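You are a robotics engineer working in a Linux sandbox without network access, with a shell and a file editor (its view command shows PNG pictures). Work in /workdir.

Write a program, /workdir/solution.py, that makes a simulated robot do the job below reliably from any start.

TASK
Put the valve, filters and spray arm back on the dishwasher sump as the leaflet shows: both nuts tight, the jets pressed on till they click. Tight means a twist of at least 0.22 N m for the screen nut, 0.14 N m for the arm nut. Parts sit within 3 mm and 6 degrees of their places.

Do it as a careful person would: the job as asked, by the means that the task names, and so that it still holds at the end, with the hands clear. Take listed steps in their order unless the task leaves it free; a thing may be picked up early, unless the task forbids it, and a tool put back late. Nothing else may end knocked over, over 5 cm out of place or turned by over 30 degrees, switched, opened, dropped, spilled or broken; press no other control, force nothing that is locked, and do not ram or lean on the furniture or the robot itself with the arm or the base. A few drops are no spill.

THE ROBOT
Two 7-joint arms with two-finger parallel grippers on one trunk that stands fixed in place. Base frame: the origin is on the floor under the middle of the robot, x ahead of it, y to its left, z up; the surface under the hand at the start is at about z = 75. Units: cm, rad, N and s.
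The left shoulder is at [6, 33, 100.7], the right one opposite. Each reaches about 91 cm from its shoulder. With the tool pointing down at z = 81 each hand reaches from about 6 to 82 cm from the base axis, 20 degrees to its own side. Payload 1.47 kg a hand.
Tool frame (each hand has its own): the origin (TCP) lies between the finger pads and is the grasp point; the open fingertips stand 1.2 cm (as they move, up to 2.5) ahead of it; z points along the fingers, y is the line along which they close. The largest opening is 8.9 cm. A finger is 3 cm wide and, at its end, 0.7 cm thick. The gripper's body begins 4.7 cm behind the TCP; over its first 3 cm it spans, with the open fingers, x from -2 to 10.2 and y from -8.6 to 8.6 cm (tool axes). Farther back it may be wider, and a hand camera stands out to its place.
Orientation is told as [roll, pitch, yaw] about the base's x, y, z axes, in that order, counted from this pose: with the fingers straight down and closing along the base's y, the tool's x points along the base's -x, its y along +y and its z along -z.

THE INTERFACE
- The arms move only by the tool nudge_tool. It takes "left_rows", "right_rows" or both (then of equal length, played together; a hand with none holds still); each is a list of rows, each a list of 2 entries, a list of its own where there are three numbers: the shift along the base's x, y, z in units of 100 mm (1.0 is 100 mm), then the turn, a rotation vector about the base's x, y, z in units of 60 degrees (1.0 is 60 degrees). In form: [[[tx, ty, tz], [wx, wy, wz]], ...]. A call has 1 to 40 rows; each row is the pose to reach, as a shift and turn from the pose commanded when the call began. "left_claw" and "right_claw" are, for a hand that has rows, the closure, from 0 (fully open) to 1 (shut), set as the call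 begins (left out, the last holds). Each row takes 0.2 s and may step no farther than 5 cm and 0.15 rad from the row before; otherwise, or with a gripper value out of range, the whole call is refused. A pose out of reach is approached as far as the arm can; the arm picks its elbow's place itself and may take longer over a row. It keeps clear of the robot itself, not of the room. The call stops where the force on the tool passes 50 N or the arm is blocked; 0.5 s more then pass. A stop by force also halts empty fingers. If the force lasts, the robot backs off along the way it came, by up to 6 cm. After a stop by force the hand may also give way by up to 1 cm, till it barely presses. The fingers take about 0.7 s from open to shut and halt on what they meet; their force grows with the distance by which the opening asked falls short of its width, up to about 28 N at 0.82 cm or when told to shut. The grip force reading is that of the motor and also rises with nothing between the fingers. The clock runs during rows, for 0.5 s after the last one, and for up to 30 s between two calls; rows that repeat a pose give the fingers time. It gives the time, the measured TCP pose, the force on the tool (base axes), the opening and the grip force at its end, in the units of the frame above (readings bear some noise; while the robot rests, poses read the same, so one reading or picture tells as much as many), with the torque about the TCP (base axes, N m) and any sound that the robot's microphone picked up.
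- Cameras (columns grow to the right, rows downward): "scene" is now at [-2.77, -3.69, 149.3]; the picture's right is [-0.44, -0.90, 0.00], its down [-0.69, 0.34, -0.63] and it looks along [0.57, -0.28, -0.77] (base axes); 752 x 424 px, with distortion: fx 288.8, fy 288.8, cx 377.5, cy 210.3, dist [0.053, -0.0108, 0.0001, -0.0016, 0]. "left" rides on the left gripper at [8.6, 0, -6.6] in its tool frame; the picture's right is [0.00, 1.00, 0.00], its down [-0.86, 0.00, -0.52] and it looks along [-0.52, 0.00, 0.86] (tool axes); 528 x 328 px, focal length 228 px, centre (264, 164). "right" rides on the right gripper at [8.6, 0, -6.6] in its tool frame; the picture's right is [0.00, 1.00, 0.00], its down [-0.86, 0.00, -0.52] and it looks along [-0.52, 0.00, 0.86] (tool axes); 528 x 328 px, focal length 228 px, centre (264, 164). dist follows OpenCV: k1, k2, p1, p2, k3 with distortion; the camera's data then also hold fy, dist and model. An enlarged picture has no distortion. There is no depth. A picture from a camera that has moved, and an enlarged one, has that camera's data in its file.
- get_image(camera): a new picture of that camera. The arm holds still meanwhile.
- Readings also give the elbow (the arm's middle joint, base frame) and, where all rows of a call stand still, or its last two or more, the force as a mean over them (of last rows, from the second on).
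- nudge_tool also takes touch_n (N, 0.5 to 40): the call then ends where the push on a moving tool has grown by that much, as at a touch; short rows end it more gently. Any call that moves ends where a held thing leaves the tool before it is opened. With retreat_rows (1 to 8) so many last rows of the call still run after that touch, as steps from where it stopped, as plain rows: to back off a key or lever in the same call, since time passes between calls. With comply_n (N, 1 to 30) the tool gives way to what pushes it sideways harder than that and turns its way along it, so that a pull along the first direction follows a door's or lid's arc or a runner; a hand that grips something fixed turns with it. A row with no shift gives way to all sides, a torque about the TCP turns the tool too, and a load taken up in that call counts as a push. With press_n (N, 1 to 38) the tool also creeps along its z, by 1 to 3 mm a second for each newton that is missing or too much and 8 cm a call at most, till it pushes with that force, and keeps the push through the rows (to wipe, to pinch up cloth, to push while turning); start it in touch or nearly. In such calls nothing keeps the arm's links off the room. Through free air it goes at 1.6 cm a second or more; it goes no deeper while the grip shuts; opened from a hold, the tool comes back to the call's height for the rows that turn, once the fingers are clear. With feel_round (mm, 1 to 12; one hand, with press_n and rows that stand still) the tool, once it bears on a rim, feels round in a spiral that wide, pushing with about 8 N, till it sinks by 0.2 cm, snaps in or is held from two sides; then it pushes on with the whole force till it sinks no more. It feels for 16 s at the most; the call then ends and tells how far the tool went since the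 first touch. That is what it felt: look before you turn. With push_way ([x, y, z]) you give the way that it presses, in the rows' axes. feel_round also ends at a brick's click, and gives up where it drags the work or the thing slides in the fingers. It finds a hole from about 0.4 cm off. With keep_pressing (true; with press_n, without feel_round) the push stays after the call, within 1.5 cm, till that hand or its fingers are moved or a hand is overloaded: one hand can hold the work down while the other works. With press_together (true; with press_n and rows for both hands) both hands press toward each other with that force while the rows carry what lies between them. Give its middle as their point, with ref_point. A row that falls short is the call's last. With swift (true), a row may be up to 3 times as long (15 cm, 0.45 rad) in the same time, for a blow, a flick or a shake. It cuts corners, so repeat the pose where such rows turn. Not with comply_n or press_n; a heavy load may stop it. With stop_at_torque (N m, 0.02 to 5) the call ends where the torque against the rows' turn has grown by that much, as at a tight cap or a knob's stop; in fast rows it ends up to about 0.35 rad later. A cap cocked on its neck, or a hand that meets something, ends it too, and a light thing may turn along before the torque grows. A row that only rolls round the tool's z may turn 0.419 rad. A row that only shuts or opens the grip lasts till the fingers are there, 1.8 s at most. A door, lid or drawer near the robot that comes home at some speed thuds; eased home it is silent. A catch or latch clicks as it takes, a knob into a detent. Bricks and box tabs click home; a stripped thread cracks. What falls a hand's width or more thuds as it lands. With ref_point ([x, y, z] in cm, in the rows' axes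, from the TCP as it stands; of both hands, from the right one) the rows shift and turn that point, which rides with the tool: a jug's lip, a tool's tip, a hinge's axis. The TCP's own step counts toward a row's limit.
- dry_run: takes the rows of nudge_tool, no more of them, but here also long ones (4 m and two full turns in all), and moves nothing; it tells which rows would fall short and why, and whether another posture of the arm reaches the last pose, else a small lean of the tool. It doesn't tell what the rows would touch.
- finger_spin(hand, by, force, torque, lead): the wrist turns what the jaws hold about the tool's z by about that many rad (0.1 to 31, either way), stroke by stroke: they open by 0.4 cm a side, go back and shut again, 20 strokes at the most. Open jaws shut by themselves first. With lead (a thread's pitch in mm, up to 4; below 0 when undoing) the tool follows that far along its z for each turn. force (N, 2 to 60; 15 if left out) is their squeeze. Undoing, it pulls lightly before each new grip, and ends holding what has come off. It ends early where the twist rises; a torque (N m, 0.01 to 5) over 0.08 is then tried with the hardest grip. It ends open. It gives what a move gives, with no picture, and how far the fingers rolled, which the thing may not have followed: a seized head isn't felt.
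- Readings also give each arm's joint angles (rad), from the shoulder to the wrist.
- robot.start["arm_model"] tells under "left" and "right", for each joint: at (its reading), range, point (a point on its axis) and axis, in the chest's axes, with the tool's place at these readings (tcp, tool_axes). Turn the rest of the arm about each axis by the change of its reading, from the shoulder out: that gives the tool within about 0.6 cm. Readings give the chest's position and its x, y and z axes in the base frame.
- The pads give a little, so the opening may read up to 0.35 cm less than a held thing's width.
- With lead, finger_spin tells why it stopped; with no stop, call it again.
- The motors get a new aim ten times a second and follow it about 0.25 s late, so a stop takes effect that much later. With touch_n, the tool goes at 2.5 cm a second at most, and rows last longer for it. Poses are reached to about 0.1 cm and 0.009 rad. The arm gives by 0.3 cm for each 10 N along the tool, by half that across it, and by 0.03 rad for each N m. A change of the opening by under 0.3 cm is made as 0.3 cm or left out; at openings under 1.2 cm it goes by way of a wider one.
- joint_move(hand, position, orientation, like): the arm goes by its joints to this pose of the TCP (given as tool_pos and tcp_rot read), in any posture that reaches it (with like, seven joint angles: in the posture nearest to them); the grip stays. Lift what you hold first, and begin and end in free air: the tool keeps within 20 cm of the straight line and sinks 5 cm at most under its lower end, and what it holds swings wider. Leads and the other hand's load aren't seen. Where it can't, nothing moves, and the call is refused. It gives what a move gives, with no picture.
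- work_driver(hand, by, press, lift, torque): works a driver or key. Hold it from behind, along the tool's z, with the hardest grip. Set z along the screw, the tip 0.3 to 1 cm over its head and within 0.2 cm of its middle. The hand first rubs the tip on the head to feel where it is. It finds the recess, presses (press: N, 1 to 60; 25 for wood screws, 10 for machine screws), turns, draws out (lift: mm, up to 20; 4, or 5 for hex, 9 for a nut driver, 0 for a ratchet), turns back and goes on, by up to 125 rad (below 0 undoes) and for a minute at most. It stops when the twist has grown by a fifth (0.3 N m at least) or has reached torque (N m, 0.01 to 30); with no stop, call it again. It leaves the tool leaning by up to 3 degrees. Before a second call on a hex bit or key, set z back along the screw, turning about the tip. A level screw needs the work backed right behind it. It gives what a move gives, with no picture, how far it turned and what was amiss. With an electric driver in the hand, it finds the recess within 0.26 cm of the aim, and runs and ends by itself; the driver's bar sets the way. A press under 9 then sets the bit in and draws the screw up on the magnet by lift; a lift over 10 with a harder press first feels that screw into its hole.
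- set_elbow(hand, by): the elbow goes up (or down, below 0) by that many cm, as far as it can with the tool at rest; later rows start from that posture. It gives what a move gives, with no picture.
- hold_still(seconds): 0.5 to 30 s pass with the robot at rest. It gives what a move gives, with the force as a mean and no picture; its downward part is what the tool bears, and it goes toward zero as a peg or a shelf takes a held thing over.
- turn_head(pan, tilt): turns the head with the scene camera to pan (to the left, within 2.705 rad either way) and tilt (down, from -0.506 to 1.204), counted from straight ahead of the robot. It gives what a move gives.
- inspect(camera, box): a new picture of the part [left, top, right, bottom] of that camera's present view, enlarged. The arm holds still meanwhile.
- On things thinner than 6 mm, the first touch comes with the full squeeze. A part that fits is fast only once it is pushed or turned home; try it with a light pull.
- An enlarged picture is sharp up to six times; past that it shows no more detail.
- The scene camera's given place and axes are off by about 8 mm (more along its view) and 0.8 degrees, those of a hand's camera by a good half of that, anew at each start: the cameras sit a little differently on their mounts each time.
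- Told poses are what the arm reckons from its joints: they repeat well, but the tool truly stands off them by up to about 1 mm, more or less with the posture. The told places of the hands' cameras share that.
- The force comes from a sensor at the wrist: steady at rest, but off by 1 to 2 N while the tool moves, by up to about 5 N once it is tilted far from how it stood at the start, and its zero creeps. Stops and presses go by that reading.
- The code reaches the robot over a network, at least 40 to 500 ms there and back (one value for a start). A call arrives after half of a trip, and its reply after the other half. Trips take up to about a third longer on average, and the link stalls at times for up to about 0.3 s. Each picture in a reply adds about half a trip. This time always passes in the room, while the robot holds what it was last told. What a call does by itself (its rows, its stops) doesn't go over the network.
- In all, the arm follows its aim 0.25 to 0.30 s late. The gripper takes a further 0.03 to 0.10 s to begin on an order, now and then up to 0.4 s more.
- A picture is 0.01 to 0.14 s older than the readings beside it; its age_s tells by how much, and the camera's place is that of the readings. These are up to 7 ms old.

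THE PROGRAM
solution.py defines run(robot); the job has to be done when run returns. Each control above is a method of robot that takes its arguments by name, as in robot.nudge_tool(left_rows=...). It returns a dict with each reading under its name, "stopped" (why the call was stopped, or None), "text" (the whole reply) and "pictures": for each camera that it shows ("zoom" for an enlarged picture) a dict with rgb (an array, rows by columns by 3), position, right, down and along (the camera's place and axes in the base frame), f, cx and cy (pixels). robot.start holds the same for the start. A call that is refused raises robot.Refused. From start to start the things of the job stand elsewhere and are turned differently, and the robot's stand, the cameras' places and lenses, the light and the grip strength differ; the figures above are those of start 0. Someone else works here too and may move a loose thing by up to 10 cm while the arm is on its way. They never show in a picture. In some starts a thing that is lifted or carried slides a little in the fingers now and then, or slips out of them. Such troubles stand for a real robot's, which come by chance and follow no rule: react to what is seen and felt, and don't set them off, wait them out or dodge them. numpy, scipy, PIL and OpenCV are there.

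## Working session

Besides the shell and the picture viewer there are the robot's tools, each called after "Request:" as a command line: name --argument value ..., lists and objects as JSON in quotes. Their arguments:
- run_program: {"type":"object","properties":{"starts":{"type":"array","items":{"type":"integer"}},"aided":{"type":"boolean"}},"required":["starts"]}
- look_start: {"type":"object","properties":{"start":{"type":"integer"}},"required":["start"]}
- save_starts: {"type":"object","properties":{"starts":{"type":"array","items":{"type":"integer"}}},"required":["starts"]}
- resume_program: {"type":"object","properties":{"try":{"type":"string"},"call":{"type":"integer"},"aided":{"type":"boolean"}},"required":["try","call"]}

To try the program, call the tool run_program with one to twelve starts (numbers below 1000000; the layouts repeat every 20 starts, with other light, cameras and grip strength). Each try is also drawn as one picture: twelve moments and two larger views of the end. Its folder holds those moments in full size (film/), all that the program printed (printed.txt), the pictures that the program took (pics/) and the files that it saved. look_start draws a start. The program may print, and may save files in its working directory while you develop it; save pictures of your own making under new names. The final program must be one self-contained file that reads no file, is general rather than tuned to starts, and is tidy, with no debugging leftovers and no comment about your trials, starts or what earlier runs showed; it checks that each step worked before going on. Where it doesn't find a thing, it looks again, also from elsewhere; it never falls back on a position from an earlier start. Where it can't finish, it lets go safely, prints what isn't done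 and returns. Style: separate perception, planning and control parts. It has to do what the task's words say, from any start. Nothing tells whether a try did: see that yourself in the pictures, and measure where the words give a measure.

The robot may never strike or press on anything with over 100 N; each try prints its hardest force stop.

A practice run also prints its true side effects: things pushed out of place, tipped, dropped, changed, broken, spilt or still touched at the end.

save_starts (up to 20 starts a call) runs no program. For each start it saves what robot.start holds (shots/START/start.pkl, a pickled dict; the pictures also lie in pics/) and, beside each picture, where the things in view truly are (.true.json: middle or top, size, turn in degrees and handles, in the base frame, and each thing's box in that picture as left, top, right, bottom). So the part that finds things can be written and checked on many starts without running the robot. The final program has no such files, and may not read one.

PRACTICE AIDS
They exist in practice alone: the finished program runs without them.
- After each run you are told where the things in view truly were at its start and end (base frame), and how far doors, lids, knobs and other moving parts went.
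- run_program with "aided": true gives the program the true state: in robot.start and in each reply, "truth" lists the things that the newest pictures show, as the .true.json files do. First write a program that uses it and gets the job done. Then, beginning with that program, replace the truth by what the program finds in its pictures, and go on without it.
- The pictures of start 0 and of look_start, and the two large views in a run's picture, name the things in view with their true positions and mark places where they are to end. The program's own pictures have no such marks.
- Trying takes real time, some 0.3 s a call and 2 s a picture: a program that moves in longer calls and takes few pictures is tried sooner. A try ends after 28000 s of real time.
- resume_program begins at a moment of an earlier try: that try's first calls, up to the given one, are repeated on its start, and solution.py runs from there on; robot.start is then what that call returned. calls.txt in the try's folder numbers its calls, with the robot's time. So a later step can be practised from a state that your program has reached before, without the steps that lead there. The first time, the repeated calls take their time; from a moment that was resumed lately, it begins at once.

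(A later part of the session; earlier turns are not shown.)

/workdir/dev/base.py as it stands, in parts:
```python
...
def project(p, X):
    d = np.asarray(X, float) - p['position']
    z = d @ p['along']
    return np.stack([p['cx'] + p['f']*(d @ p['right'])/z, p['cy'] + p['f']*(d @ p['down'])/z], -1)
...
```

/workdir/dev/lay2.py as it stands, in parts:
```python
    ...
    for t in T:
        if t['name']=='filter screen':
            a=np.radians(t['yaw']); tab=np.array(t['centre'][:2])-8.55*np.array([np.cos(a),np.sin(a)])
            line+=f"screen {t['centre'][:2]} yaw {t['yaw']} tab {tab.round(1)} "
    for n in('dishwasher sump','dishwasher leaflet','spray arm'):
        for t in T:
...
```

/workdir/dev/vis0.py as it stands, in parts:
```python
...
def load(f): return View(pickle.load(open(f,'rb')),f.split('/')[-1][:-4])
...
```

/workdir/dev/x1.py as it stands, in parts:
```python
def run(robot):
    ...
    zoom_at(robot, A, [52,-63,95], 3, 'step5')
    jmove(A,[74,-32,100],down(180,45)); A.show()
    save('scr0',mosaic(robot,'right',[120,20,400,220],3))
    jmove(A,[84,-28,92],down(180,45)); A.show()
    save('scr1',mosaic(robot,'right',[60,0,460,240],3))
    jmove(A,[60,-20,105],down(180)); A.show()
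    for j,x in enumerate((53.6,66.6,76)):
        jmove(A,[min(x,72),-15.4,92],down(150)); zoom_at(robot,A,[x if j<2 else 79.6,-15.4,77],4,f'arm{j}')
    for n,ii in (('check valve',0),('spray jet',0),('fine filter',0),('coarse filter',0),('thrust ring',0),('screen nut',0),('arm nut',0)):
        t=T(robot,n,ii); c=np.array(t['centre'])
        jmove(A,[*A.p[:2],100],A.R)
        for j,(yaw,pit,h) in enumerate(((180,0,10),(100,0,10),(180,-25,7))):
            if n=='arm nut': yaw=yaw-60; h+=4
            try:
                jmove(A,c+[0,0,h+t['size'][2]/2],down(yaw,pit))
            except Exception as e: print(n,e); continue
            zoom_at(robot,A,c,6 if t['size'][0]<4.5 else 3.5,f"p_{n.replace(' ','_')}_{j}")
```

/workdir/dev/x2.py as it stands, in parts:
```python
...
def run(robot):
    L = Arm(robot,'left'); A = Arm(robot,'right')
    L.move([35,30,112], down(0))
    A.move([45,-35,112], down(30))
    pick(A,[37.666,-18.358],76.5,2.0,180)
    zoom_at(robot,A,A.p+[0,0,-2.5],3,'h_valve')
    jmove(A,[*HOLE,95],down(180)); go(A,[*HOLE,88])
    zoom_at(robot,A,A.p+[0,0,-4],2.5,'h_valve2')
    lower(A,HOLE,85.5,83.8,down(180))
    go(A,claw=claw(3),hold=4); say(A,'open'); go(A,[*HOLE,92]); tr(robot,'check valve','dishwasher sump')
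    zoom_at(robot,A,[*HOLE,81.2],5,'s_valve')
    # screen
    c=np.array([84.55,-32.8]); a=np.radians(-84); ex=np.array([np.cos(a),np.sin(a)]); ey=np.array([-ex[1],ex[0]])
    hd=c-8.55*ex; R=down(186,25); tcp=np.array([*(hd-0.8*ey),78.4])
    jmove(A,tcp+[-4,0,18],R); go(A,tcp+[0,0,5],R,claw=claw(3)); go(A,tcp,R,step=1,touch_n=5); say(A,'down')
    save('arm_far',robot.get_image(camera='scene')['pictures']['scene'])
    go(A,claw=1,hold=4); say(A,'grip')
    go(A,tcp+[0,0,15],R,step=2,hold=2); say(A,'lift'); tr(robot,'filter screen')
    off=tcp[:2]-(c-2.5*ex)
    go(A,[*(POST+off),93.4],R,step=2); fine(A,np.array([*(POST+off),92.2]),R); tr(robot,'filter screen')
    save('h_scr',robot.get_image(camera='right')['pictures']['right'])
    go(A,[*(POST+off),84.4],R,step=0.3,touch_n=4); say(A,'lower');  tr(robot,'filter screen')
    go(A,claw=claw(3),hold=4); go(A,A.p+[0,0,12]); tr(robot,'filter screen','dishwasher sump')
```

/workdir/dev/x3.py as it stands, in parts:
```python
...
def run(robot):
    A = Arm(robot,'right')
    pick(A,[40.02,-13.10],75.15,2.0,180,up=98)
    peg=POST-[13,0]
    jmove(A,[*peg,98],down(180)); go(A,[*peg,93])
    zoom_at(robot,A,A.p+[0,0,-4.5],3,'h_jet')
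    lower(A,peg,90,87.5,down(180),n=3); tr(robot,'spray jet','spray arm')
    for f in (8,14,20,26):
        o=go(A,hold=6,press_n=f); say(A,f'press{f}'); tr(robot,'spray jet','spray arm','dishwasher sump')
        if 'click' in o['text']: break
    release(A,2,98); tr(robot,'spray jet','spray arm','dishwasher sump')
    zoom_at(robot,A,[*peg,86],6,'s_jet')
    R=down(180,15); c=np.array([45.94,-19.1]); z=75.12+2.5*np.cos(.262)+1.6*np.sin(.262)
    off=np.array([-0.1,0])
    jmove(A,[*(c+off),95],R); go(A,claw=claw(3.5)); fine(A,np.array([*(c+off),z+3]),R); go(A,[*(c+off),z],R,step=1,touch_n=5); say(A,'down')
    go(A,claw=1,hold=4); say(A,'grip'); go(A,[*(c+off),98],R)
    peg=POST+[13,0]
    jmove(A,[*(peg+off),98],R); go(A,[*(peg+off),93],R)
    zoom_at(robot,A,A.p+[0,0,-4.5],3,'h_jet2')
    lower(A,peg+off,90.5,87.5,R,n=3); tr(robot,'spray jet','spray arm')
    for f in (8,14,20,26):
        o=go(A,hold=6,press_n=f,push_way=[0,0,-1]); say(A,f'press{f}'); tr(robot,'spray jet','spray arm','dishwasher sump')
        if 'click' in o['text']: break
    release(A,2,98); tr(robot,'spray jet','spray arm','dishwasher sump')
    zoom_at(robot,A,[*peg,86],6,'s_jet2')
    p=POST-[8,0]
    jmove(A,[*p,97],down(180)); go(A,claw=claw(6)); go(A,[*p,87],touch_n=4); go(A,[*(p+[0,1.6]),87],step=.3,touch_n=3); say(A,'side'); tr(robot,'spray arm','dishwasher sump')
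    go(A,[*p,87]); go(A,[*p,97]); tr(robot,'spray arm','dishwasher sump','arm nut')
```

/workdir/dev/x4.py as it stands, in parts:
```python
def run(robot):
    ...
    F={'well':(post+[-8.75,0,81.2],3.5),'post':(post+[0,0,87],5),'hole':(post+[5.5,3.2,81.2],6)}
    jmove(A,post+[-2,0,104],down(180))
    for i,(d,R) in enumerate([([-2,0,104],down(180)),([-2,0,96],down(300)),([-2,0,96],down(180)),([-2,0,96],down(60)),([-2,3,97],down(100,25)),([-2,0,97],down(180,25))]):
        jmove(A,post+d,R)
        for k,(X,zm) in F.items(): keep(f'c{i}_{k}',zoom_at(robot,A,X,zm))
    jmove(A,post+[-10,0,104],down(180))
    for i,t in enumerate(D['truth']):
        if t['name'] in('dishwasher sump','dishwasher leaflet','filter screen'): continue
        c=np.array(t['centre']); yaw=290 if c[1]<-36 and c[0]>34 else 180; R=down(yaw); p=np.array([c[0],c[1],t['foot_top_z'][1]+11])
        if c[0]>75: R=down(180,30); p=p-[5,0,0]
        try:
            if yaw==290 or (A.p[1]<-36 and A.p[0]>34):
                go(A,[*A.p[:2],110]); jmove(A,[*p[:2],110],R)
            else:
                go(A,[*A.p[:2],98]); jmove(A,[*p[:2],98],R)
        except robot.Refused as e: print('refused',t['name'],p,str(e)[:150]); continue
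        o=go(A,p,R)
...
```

View /workdir/pics/a.png

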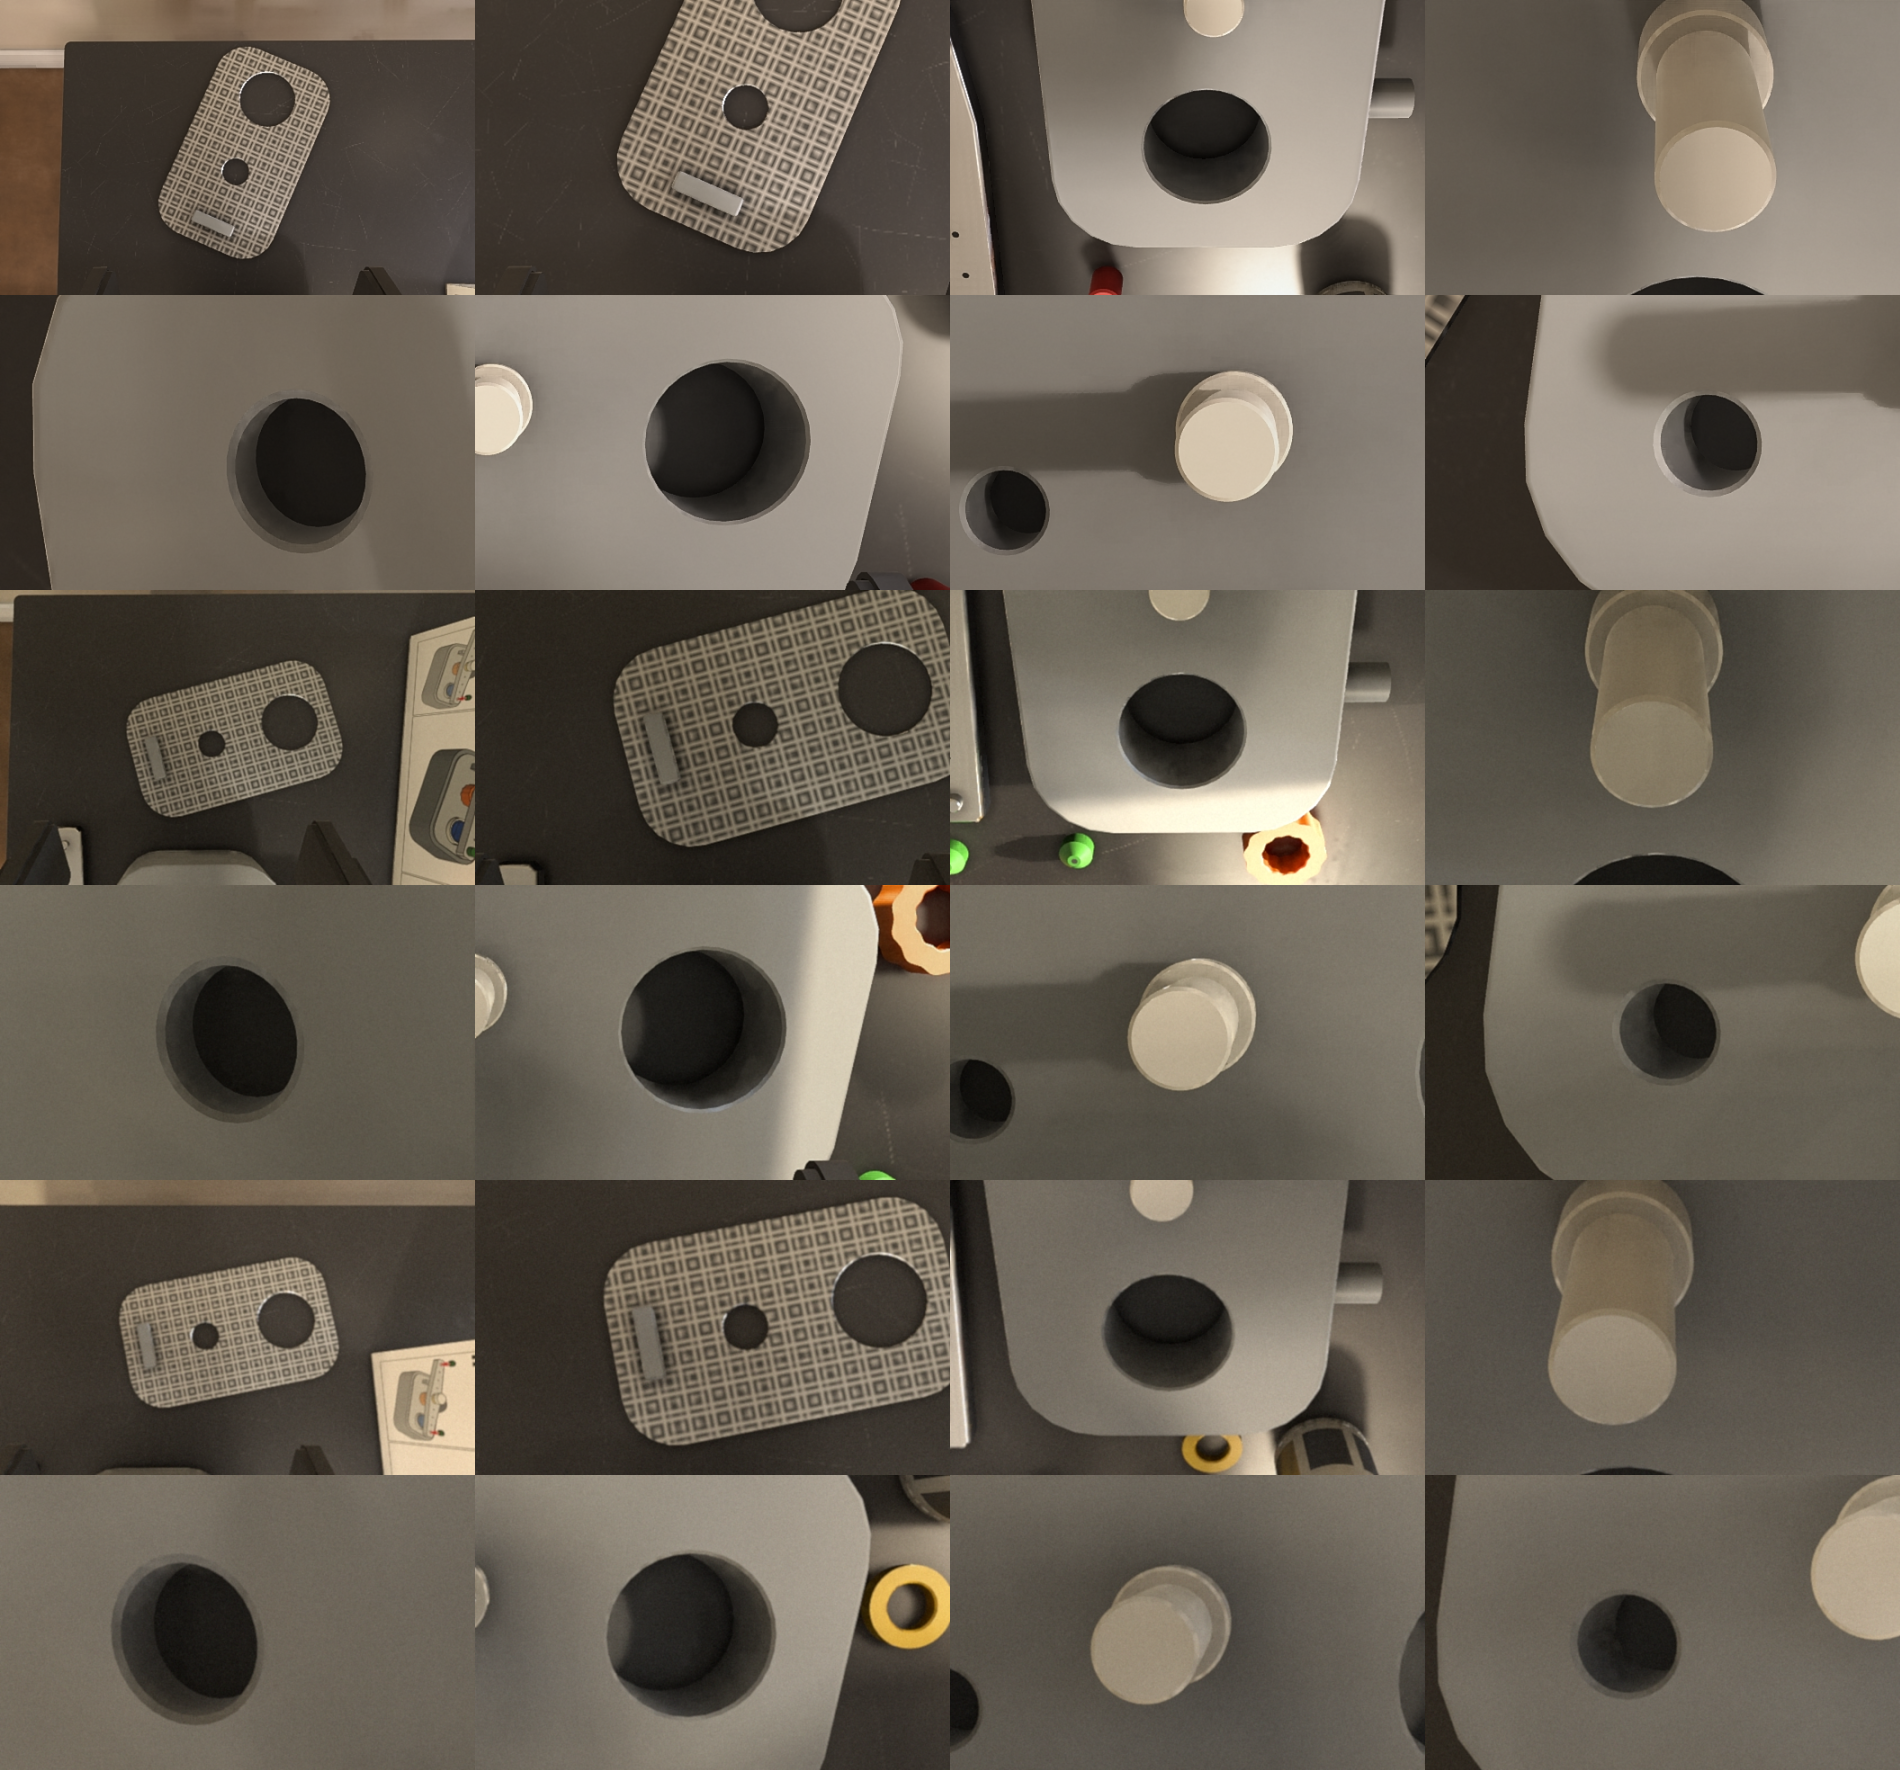

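```bash
mkdir -p /workdir/src; cd /workdir; cat > src/00_head.py <<'E'
"""Reassemble a dishwasher sump: valve, screen, screen nut, filters, rings, spray arm, arm nut, jets.

The right hand does the work and its camera does the looking. Lengths are in cm, angles in rad,
and a pose is a 4 x 4 matrix. The file has five parts: models, perception, planning, control, the job.
"""
from dataclasses import dataclass, field, replace
from functools import lru_cache

import cv2
import numpy as np
from scipy.optimize import least_squares
from scipy.spatial.transform import Rotation

E
cat > src/10_models.py <<'E'

# ======================================================================================
# Models: poses, the shapes of the things and the shape of the hand
# ======================================================================================

TABLE = 75.0
UP = np.array([0.0, 0.0, 1.0])
DEG = np.pi / 180


def pose(position=(0, 0, 0), turn=(0, 0, 0)):
    """The pose with that position and that rotation (a rotation vector or a matrix)."""
    turn = np.asarray(turn, float)
    result = np.eye(4)
    result[:3, :3] = turn if turn.ndim == 2 else cv2.Rodrigues(turn)[0]
    result[:3, 3] = position
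    return result


def level(x, y, z, yaw=0.0):
    return pose((x, y, z), (0, 0, yaw))


def inverse(frame):
    return pose(-frame[:3, 3] @ frame[:3, :3], frame[:3, :3].T)


def apply(frame, points):
    return np.asarray(points, float) @ frame[:3, :3].T + frame[:3, 3]


def shifted(frame, shift):
    return pose(shift) @ frame


def turned(frame, turn, pivot):
    return pose(pivot, turn) @ pose(-np.asarray(pivot, float)) @ frame


def turn_between(first, second):
    """The rotation vector, in base axes, that leads from the first pose to the second."""
    return Rotation.from_matrix(second[:3, :3] @ first[:3, :3].T).as_rotvec()


def yaw_of(frame):
    return np.arctan2(frame[1, 0], frame[0, 0])


def tilt_of(frame):
    return np.arccos(np.clip(frame[2, 2], -1, 1))


def wrap(angle, period=2 * np.pi):
    return (angle + period / 2) % period - period / 2


def length(vector):
    return float(np.linalg.norm(vector))


def polygon_distance(corners, u, v):
    """Signed distance of the points (u, v) from a polygon; below zero inside it."""
    nearest = np.full(u.shape, np.inf)
    inside = np.zeros(u.shape, bool)
    for (u0, v0), (u1, v1) in zip(corners, np.roll(corners, -1, axis=0)):
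        du, dv, pu, pv = u1 - u0, v1 - v0, u - u0, v - v0
        share = np.clip((pu * du + pv * dv) / (du * du + dv * dv), 0, 1)
        nearest = np.minimum(nearest, (pu - share * du) ** 2 + (pv - share * dv) ** 2)
        if dv:
            inside ^= ((v0 > v) != (v1 > v)) & (pu < pv * du / dv)
    return np.where(inside, -1, 1) * np.sqrt(nearest)


def line_edge(start, end, spacing):
    """Points along a line, each followed by the line's direction."""
    start, span = np.asarray(start, float), np.subtract(end, start)
    count = max(1, round(length(span) / spacing))
    points = start + (np.arange(count)[:, None] + 0.5) / count * span
    return np.hstack([points, np.tile(span / length(span), (count, 1))])


def circle_edge(x, y, z, radius, flutes=0.0):
    """Points along a level circle, each followed by its direction; flutes is the depth of twelve grooves."""
    count = 96 if flutes else int(np.clip(36 * radius, 12, 72))
    angle = (np.arange(count) + 0.5) * 2 * np.pi / count
    flat = radius * (1 - flutes * np.sin(6 * angle) ** 2) * np.exp(1j * angle)
    way = np.roll(flat, -1) - np.roll(flat, 1)
    way /= abs(way)
    return np.column_stack([x + flat.real, y + flat.imag, 0 * angle + z, way.real, way.imag, 0 * angle])


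class Lathe:
    """A solid turned about an upright axis; its profile lists (radius, height) or (radius, height, flutes)."""

    def __init__(self, profile, x=0.0, y=0.0, hollow=False):
        self.profile = np.array([(*corner, 0)[:3] for corner in profile], float)
        self.x, self.y, self.hollow = x, y, hollow
        self.section = np.column_stack([self.profile[:, 0] * (1 - self.profile[:, 2] / 2), self.profile[:, 1]])
        self.section[self.section[:, 0] == 0, 0] = -self.section[:, 0].max()

    def distance(self, points):
        return polygon_distance(self.section, np.hypot(points[..., 0] - self.x, points[..., 1] - self.y), points[..., 2])

    def edges(self):
        return [circle_edge(self.x, self.y, z, radius, flutes) for radius, z, flutes in self.profile if radius]

    def flanks(self, eye):
        """The straight lines where the smooth outer walls turn away from the eye."""
        lines = []
        toward = complex(eye[0] - self.x, eye[1] - self.y)
        for (r0, z0, flutes), (r1, z1, _) in zip(self.profile, self.profile[1:]):
            if self.hollow or flutes or z1 - z0 < 0.3:
                continue
            cosine = (r0 + (r1 - r0) * (eye[2] - z0) / (z1 - z0)) / abs(toward)
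            for side in (-1, 1) if abs(cosine) < 1 else ():
                way = toward / abs(toward) * np.exp(1j * side * np.arccos(cosine))
                ends = [(self.x + r * way.real, self.y + r * way.imag, z) for r, z in ((r0, z0), (r1, z1))]
                lines.append(line_edge(*ends, 0.15))
        return lines


class Slab:
    """A polygon drawn up from one height to another."""

    hollow = False

    def __init__(self, corners, bottom, top, spacing=0.4, drawn=True):
        self.corners, self.bottom, self.top = np.array(corners, float), bottom, top
        self.spacing, self.drawn = spacing, drawn

    def distance(self, points):
        side = polygon_distance(self.corners, points[..., 0], points[..., 1])
        end = np.maximum(self.bottom - points[..., 2], points[..., 2] - self.top)
        return np.hypot(np.maximum(side, 0), np.maximum(end, 0)) + np.minimum(np.maximum(side, end), 0)

    def edges(self):
        sides = zip(self.corners, np.roll(self.corners, -1, axis=0)) if self.drawn else ()
        return [line_edge((*start, self.top), (*end, self.top), self.spacing) for start, end in sides]

    def flanks(self, eye):
        return []


def rectangle(x0, x1, y0, y1, corner=0.0, facets=4):
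    """The corners of a rectangle, rounded off by straight facets if corner is above zero."""
    angles = np.linspace(0, np.pi / 2, facets + 1) if corner else np.zeros(1)
    middles = [(x1 - corner, y1 - corner), (x0 + corner, y1 - corner), (x0 + corner, y0 + corner), (x1 - corner, y0 + corner)]
    return [(x + corner * np.cos(angle + i * np.pi / 2), y + corner * np.sin(angle + i * np.pi / 2))
            for i, (x, y) in enumerate(middles) for angle in angles]


def bore(radius, bottom, top, chamfer, x=0.0, y=0.0):
    """A hole with a chamfered mouth."""
    mouth = radius + chamfer
    return Lathe([(0, bottom), (radius, bottom), (radius, top - chamfer), (mouth, top), (mouth, top + 0.2), (0, top + 0.2)],
                 x, y, hollow=True)


class Shape:
    """A rigid thing, made of solids added and hollows cut in turn, with the edges that a camera sees on it."""

    def __init__(self, name, pieces, marks=()):
        self.name, self.pieces = name, pieces
        edges = np.vstack([edge for piece in pieces for edge in piece.edges()] + list(marks))
        self.edges = edges[abs(self.distance(edges[:, :3])) < 0.1]
        self.height = self.edges[:, 2].max()
        self.radius = np.hypot(self.edges[:, 0], self.edges[:, 1]).max()

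    def distance(self, points):
        result = np.full(points.shape[:-1], np.inf)
        for piece in self.pieces:
            own = piece.distance(points)
            result = np.maximum(result, -own) if piece.hollow else np.minimum(result, own)
        return result

    def outline(self, eye):
        return np.vstack([self.edges] + [line for piece in self.pieces for line in piece.flanks(eye)])


# The sump's origin is on the table under its post; x points to the end with the valve.
DECK, POST_TOP = 6.2, 12.8
WELL, VALVE_HOLE = (-8.75, 0.0), (5.5, 3.2)
SUMP = Shape("sump", [
    Slab(rectangle(-14.5, 9.5, -7.5, 7.5, 3.5), 0, DECK),
    bore(3.0, 1.6, DECK, 0.12, *WELL),
    bore(1.035, 3.6, DECK, 0.15, *VALVE_HOLE),
    Lathe([(0, DECK), (1.4, DECK), (1.4, 7.8), (1.3, 7.9), (1.0, 7.9), (1.0, POST_TOP - 0.1), (0.9, POST_TOP), (0, POST_TOP)]),
    Slab(rectangle(-2.8, 2.8, -11.8, -7.0), 0, 5.6, drawn=False),
    Slab(rectangle(-9.8, -7.2, -10.5, -7.0), 0, 4.0, drawn=False)])

# Each part's origin is in the middle of its underside; the screen's is in the hole for the post.
TAB, PEG, PEG_TOP = 6.05, 13.0, 2.3
VALVE = Shape("valve", [Lathe([(0, 0), (1, 0), (1, 2.4), (0.85, 2.55), (0, 2.55)])])
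SCREEN = Shape("screen", [
    Slab(rectangle(-13.5, 8.5, -6.5, 6.5, 3.3), 0, 0.3),
    bore(1.44, -1, 0.3, 0.05),
    bore(3.05, -1, 0.3, 0.05, *WELL),
    Slab(rectangle(TAB - 0.6, TAB + 0.6, -2.2, 2.2), 0.2, 1.9, spacing=0.2)])
SCREEN_NUT = Shape("screen nut", [Lathe([(1.45, 0, 0.06), (2.5, 0, 0.06), (2.5, 1.8, 0.06), (1.45, 1.8, 0.06)])])
FINE_FILTER = Shape("fine filter", [Lathe([(0, 0), (2.9, 0), (2.9, 5.6), (2.5, 5.6), (2.42, 5.52), (2.42, 0.3), (0, 0.3)])])
COARSE_FILTER = Shape("coarse filter", [
    Lathe([(0, 0), (2.4, 0), (2.4, 4.8), (2.05, 4.8), (2.05, 0.3), (0, 0.3)]),
    Slab(rectangle(-2.25, 2.25, -0.4, 0.4), 4.6, 6.0, spacing=0.12)])
RING = Shape("ring", [Lathe([(1.04, 0), (1.8, 0), (1.8, 0.8), (1.12, 0.8), (1.04, 0.72)])])
SPRAY_ARM = Shape("spray arm", [
    Slab([(0, 2.6), (-14.2, 1.6), (-14.5, 1.3), (-14.5, -1.3), (-14.2, -1.6),
          (0, -2.6), (14.2, -1.6), (14.5, -1.3), (14.5, 1.3), (14.2, 1.6)], 0, 1.6, spacing=0.3),
    bore(1.035, -1, 1.6, 0.08),
    *[Lathe([(0, 1.6), (0.5, 1.6), (0.5, PEG_TOP - 0.08), (0.42, PEG_TOP), (0, PEG_TOP)], x) for x in (-PEG, PEG)]],
    marks=[circle_edge(side * x, 0, 1.6, 0.2) for side in (-1, 1) for x in (4.5, 7.2, 10.0)])
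ARM_NUT = Shape("arm nut", [Lathe([(0, 0), (2, 0, 0.06), (2, 1.6, 0.06), (1.6, 2), (0, 2)])])
JET = Shape("jet", [Lathe([(0, 0), (1, 0), (1, 0.9), (0.4, 1.5), (0.19, 1.5), (0, 1.5)])])


@dataclass(eq=False)
class Thing:
    """A shape at a pose; quality is the share of its edges that the pictures bore out."""
    shape: Shape
    pose: np.ndarray
    quality: float = 0.0

    @property
    def place(self):
        return self.pose[:3, 3]

    @property
    def middle(self):
        return apply(self.pose, (0, 0, self.shape.height / 2))

    def distance(self, points):
        return self.shape.distance(apply(inverse(self.pose), points))


# The hand, in its tool frame.
FULL_OPENING = 8.88
CAMERA_MOUNT = pose((8.6, 0, -6.6), np.array([[0, 1, 0], [-0.8555, 0, -0.5178], [-0.5178, 0, 0.8555]]).T)
PICTURE_SIZE, FOCAL = np.array([528, 328]), 227.8


def fingertip(opening):
    """How far the fingertips stand ahead of the TCP."""
    return np.sqrt(5.5 ** 2 - (opening / 2 - 0.9) ** 2) - 3.0


def finger_boxes(opening):
    """The fingers as boxes (x0, x1, y0, y1, z0, z1)."""
    face, tip = opening / 2, fingertip(opening)
    one = [(-1.6, 1.6, face, face + 0.7, tip - 4.0, tip),
           (-1.0, 1.0, face + 0.7, face + 1.45, tip - 4.3, tip - 0.8),
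           (-1.0, 1.0, face + 0.3, face + 2.4, tip - 5.2, tip - 3.9),
           (-1.2, 1.2, face + 0.3, face + 3.4, tip - 6.0, tip - 5.2)]
    return one + [(x0, x1, -y1, -y0, z0, z1) for x0, x1, y0, y1, z0, z1 in one]


@lru_cache(maxsize=None)
def finger_shape(opening):
    return Shape("fingers", [Slab(rectangle(*box[:4]), *box[4:], spacing=1.0) for box in finger_boxes(opening)])
E
cat > src/20_views.py <<'E'

# ======================================================================================
# Perception: pictures, and fitting the models' edges to them
# ======================================================================================

OPPONENT = np.float32([[1 / 3, 1 / 3, 1 / 3], [0.9, -0.9, 0], [0.4, 0.4, -0.8]])
RAY_STEPS = np.r_[0.05, 0.1, 0.17, np.arange(0.25, 4, 0.15), np.arange(4, 14, 0.35)]


def edge_map(rgb):
    """Thin edges as complex numbers: the size tells how sure an edge is, the angle is twice that of its normal."""
    tones = cv2.GaussianBlur(np.sqrt(rgb.astype(np.float32) + 6) @ OPPONENT.T, (0, 0), 1.2)
    gx, gy = (cv2.Scharr(tones, cv2.CV_32F, *order) / 32 for order in ((1, 0), (0, 1)))
    tensor = (gx * gx - gy * gy).sum(2) + 2j * (gx * gy).sum(2)
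    strength = np.sqrt(abs(tensor))
    normal = np.sqrt(tensor) / np.maximum(strength, 1e-6)
    rows, columns = np.indices(strength.shape, np.float32)
    beside = {step: cv2.remap(strength, columns + step * normal.real, rows + step * normal.imag, cv2.INTER_LINEAR,
                              borderMode=cv2.BORDER_REPLICATE) for step in (-3, -1, 1, 3)}
    reach = 0.5 + 0.0 * strength
    bend = np.maximum(2 * strength - beside[-1] - beside[1], 1e-6)
    offset = (beside[1] - beside[-1]) / (2 * bend)
    ridge = np.clip(1 - abs(offset), 0, 1)
    rise = np.maximum(strength - (beside[-3] + beside[3]) / 2, 0)
    noise = 0.02 + 1.5 * np.percentile(strength, 30)
    return (ridge * rise ** 2 / (rise ** 2 + noise ** 2) * normal ** 2).astype(np.complex64)


def spread_edges(edges, width):
    """An edge map blurred so that a lone edge still scores one on its line; real and imaginary parts as two layers."""
    layers = cv2.GaussianBlur(np.dstack([edges.real, edges.imag]), (0, 0), width) * np.float32(2.5 * width)
    return layers / np.maximum(1, np.hypot(layers[..., :1], layers[..., 1:]))


def sample(image, pixels):
    grid = np.asarray(pixels, np.float32).reshape(-1, np.shape(pixels)[-2], 2)
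    return cv2.remap(image, grid, None, cv2.INTER_LINEAR).reshape(*np.shape(pixels)[:-1], -1)


class View:
    """A picture with its camera. fingers is the thing that stands in the way of a hand camera."""

    def __init__(self, picture, correction, fingers=None):
        self.rgb, self.focal, self.fingers = picture["rgb"], picture["f"], fingers
        self.centre = np.array([picture["cx"], picture["cy"]]) - 0.5
        self.told = pose(picture["position"], np.column_stack([picture[axis] for axis in ("right", "down", "along")]))
        self.camera = self.told @ correction
        self.size = np.array(self.rgb.shape[1::-1])
        self._edges, self._spread = None, {}

    @property
    def eye(self):
        return self.camera[:3, 3]

    def project(self, points):
        local = apply(inverse(self.camera), points)
        return self.centre + self.focal * local[..., :2] / np.maximum(local[..., 2:], 0.1)

    def shows(self, points, margin=2):
        pixels = self.project(points)
        return ((pixels > margin) & (pixels < self.size - 1 - margin)).all(-1)

    def on_plane(self, pixels, z):
        flat = (np.asarray(pixels, float) - self.centre) / self.focal
        rays = np.concatenate([flat, np.ones_like(flat[..., :1])], -1) @ self.camera[:3, :3].T
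        return self.eye + rays * (z - self.eye[2]) / rays[..., 2:]

    def scale(self, point):
        """Pixels to a cm at that point."""
        return self.focal / length(point - self.eye)

    def edge_field(self, width):
        """The edges, blurred to about that many pixels."""
        step = round(2 * np.log2(np.clip(width, 1, 24)))
        if self._edges is None:
            self._edges = edge_map(self.rgb)
        if step not in self._spread:
            self._spread[step] = spread_edges(self._edges, 2 ** (step / 2))
        return self._spread[step]

    def hidden(self, points, things):
        """Which of the points lie behind one of the things or behind the fingers."""
        way = self.eye - points
        span = np.linalg.norm(way, axis=1, keepdims=True)
        rays = points[:, None] + np.minimum(RAY_STEPS, span)[..., None] * (way / span)[:, None]
        blocked = np.zeros(len(points), bool)
        for thing in filter(None, [*things, self.fingers]):
            local = apply(inverse(thing.pose), rays)
            near = (np.hypot(local[..., 0], local[..., 1]) < thing.shape.radius) & (local[..., 2] < thing.shape.height)
            near &= ~blocked[:, None]
            inside = thing.shape.distance(local[near]) < -0.02
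            blocked[np.nonzero(near)[0][inside]] = True
        return blocked

    def visible_edges(self, thing, others=()):
        """The edges of the thing that this view shows, in the thing's own frame."""
        edges = thing.shape.outline(apply(inverse(thing.pose), self.eye))
        edges = edges[self.shows(apply(thing.pose, edges[:, :3]))]
        return edges[~self.hidden(apply(thing.pose, edges[:, :3]), [thing, *others])]

    def edge_support(self, edges, poses, width):
        """For each pose and each edge point, how well the picture bears it out: from -1 to 1."""
        frames = (inverse(self.camera) @ poses).astype(np.float32)
        points = edges[:, :3].astype(np.float32) @ frames[:, :3, :3].transpose(0, 2, 1) + frames[:, None, :3, 3]
        ways = edges[:, 3:].astype(np.float32) @ frames[:, :3, :3].transpose(0, 2, 1)
        flat = points[..., :2] / np.maximum(points[..., 2:], 0.1)
        du, dv = np.moveaxis(ways[..., :2] - flat * ways[..., 2:], -1, 0)
        found = sample(self.edge_field(width), self.centre + self.focal * flat)
        return (found[..., 0] * (dv * dv - du * du) - found[..., 1] * 2 * du * dv) / (du * du + dv * dv + 1e-9)


def fit(thing, views, play, others=(), axes=None, pivot=None):
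    """The thing at the pose that suits the views best.

    play is how far it may be off: three shifts and three turns about the pivot, along the given axes.
    Poses are drawn at random, and the best ones of each round give the spread of the next, on ever sharper edges.
    """
    play = np.asarray(play, float)
    free = np.nonzero(play)[0]
    frame = pose(thing.middle if pivot is None else pivot, np.eye(3) if axes is None else axes)
    local = inverse(frame) @ thing.pose
    scales = [view.scale(thing.middle) for view in views]
    random = np.random.default_rng(0)

    def poses(shares):
        offsets = np.zeros((len(shares), 6))
        offsets[:, free] = shares * play[free]
        moves = np.tile(np.eye(4), (len(shares), 1, 1))
        moves[:, :3, :3], moves[:, :3, 3] = Rotation.from_rotvec(offsets[:, 3:]).as_matrix(), offsets[:, :3]
        return frame @ moves @ local

    def edges_at(shares):
        return [view.visible_edges(Thing(thing.shape, poses(shares[None])[0]), others) for view in views]

    def support(shares, edges, width, most=400):
        stride = 1 + sum(map(len, edges)) // most
        found = [view.edge_support(seen[::stride], poses(shares), width * scale)
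                 for view, seen, scale in zip(views, edges, scales) if len(seen)]
        return np.hstack(found).mean(1) if found else np.zeros(len(shares))

    def merit(shares, edges, width, most=400):
        return support(shares, edges, width, most) - 0.02 * (shares ** 2).sum(1)

    def settle(mean, spread, edges, widths):
        for width in widths:
            shares = mean + random.standard_normal((240, len(free))) @ spread
            shares[0] = mean
            best = shares[np.argsort(-merit(shares, edges, width))[:24]]
            spread = np.linalg.cholesky(1.3 * (best - mean).T @ (best - mean) / len(best) + 0.1 * spread.T @ spread).T
            mean = best.mean(0)
        return mean, spread

    travel = play[free] * np.where(free < 3, 1, min(thing.shape.radius, 10))
    fine = max(0.015, 1 / max(scales))
    coarse = float(np.clip(travel.max() / 6, max(0.08, fine), 0.45))
    cell = np.minimum(coarse / travel, 0.5)
    edges = edges_at(np.zeros(len(free)))
    shares = random.uniform(-1, 1, (int(np.clip(2 * np.prod(1 / cell), 300, 6000)), len(free)))
    shares = shares[np.argsort(-merit(shares, edges, coarse, 160))]
    results = []
    while len(results) < 3 and len(shares):
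        mean, spread = settle(shares[0], np.diag(cell), edges, np.geomspace(coarse, max(fine, coarse / 2), 3))
        seen = edges_at(mean)
        mean, spread = settle(mean, 1.5 * spread, seen, np.geomspace(max(fine, coarse / 2), fine, 5))
        results.append((merit(mean[None], seen, 1.5 * fine)[0], mean, spread, seen))
        shares = shares[(abs(shares - shares[0]) > 2 * cell).any(1)]
    _, mean, spread, seen = max(results, key=lambda result: result[0])
    mean, _ = settle(mean, spread, seen, [fine] * 3)
    enough = min(1, sum(map(len, seen)) / 30)
    return Thing(thing.shape, poses(mean[None])[0], enough * float(support(mean[None], seen, 1.5 * fine)[0]))
E
cat > dev/lib.py <<'E'
import sys,glob,pickle,time,os,json
_src=''.join(open(f).read() for f in sorted(glob.glob('/workdir/src/*.py')))
open('/tmp/_sol.py','w').write(_src)
exec(compile(_src,'/tmp/_sol.py','exec'))
np.set_printoptions(precision=3,suppress=True,linewidth=170)
R_DOWN=np.diag([-1.0,1.0,-1.0])
def tool_of(p): return pose(p['tcp'],Rotation.from_euler('xyz',p['rpy']).as_matrix()@R_DOWN)
def mkview(p,corr=np.eye(4)):
    return View(p,corr,Thing(finger_shape(round(p.get('w',8.9),1)),tool_of(p)))
def data(s): return pickle.load(open(f'/workdir/runs/013_start{s}/data.pkl','rb'))
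def overlay(v,things,others=(),gamma=.7):
    im=(255*(v.rgb/255)**gamma).astype(np.uint8).copy()
    for t in things:
        e=v.visible_edges(t,[o for o in list(others)+list(things) if o is not t])
        if not len(e): continue
        s=v.edge_support(e,t.pose[None],1.5)[0]
        for u,q in zip(v.project(apply(t.pose,e[:,:3])),s):
            cv2.circle(im,tuple(np.round(u*16).astype(int)),13,(0,255,255) if q>.4 else (255,0,255),-1,cv2.LINE_AA,4)
    return im
def sheet(ims,cols,out='/workdir/pics/a.png',scale=1):
    ims=[cv2.resize(i,None,fx=scale,fy=scale,interpolation=cv2.INTER_AREA if scale<1 else cv2.INTER_CUBIC) if scale!=1 else i for i in ims]
    H=max(i.shape[0] for i in ims); W=max(i.shape[1] for i in ims)
    ims=[np.pad(i,((0,H-i.shape[0]),(0,W-i.shape[1]),(0,0))) for i in ims]
    while len(ims)%cols: ims.append(np.zeros_like(ims[0]))
    cv2.imwrite(out,np.vstack([np.hstack(ims[i:i+cols]) for i in range(0,len(ims),cols)])[...,::-1])
def label(im,text):
    im=np.ascontiguousarray(im); cv2.putText(im,text,(4,14),0,.45,(0,0,0),3); cv2.putText(im,text,(4,14),0,.45,(255,255,0),1); return im
SHAPES={'check valve':VALVE,'filter screen':SCREEN,'fine filter':FINE_FILTER,'coarse filter':COARSE_FILTER,'thrust ring':RING,'spray arm':SPRAY_ARM,'screen nut':SCREEN_NUT,'arm nut':ARM_NUT,'spray jet':JET,'dishwasher sump':SUMP}
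def true_thing(t):
    c=t['centre']; y=t['yaw']*DEG; n=t['name']; z=t['foot_top_z'][0]
    if n=='dishwasher sump': return Thing(SUMP,level(c[0],c[1],75,y+np.pi)@pose((2.5,2.15,0)))
    if n=='filter screen': return Thing(SCREEN,level(c[0],c[1],z,y+np.pi)@pose((2.5,0,0)))
    return Thing(SHAPES[n],level(c[0],c[1],z,y))
E
cat > dev/t1.py <<'E'
exec(open('/workdir/dev/lib.py').read())
ims=[]
for s in(2,6,3):
    D=data(s)
    for k in('c2_post','c2_hole','screen2','sv2'):
        v=mkview(D['pics'][k]); t=time.time(); e=edge_map(v.rgb); print(time.time()-t)
        ims.append(np.dstack([np.clip(abs(e)*255,0,255).astype(np.uint8)]*3))
sheet(ims,4,scale=.9)
E
python3 dev/t1.py
```

```text
0.03372383117675781
0.02252793312072754
0.01916360855102539
0.019693851470947266
0.024542570114135742
0.02013874053955078
0.020411968231201172
0.01972675323486328
0.020999908447265625
0.020183324813842773
0.020160913467407227
0.020632028579711914
```

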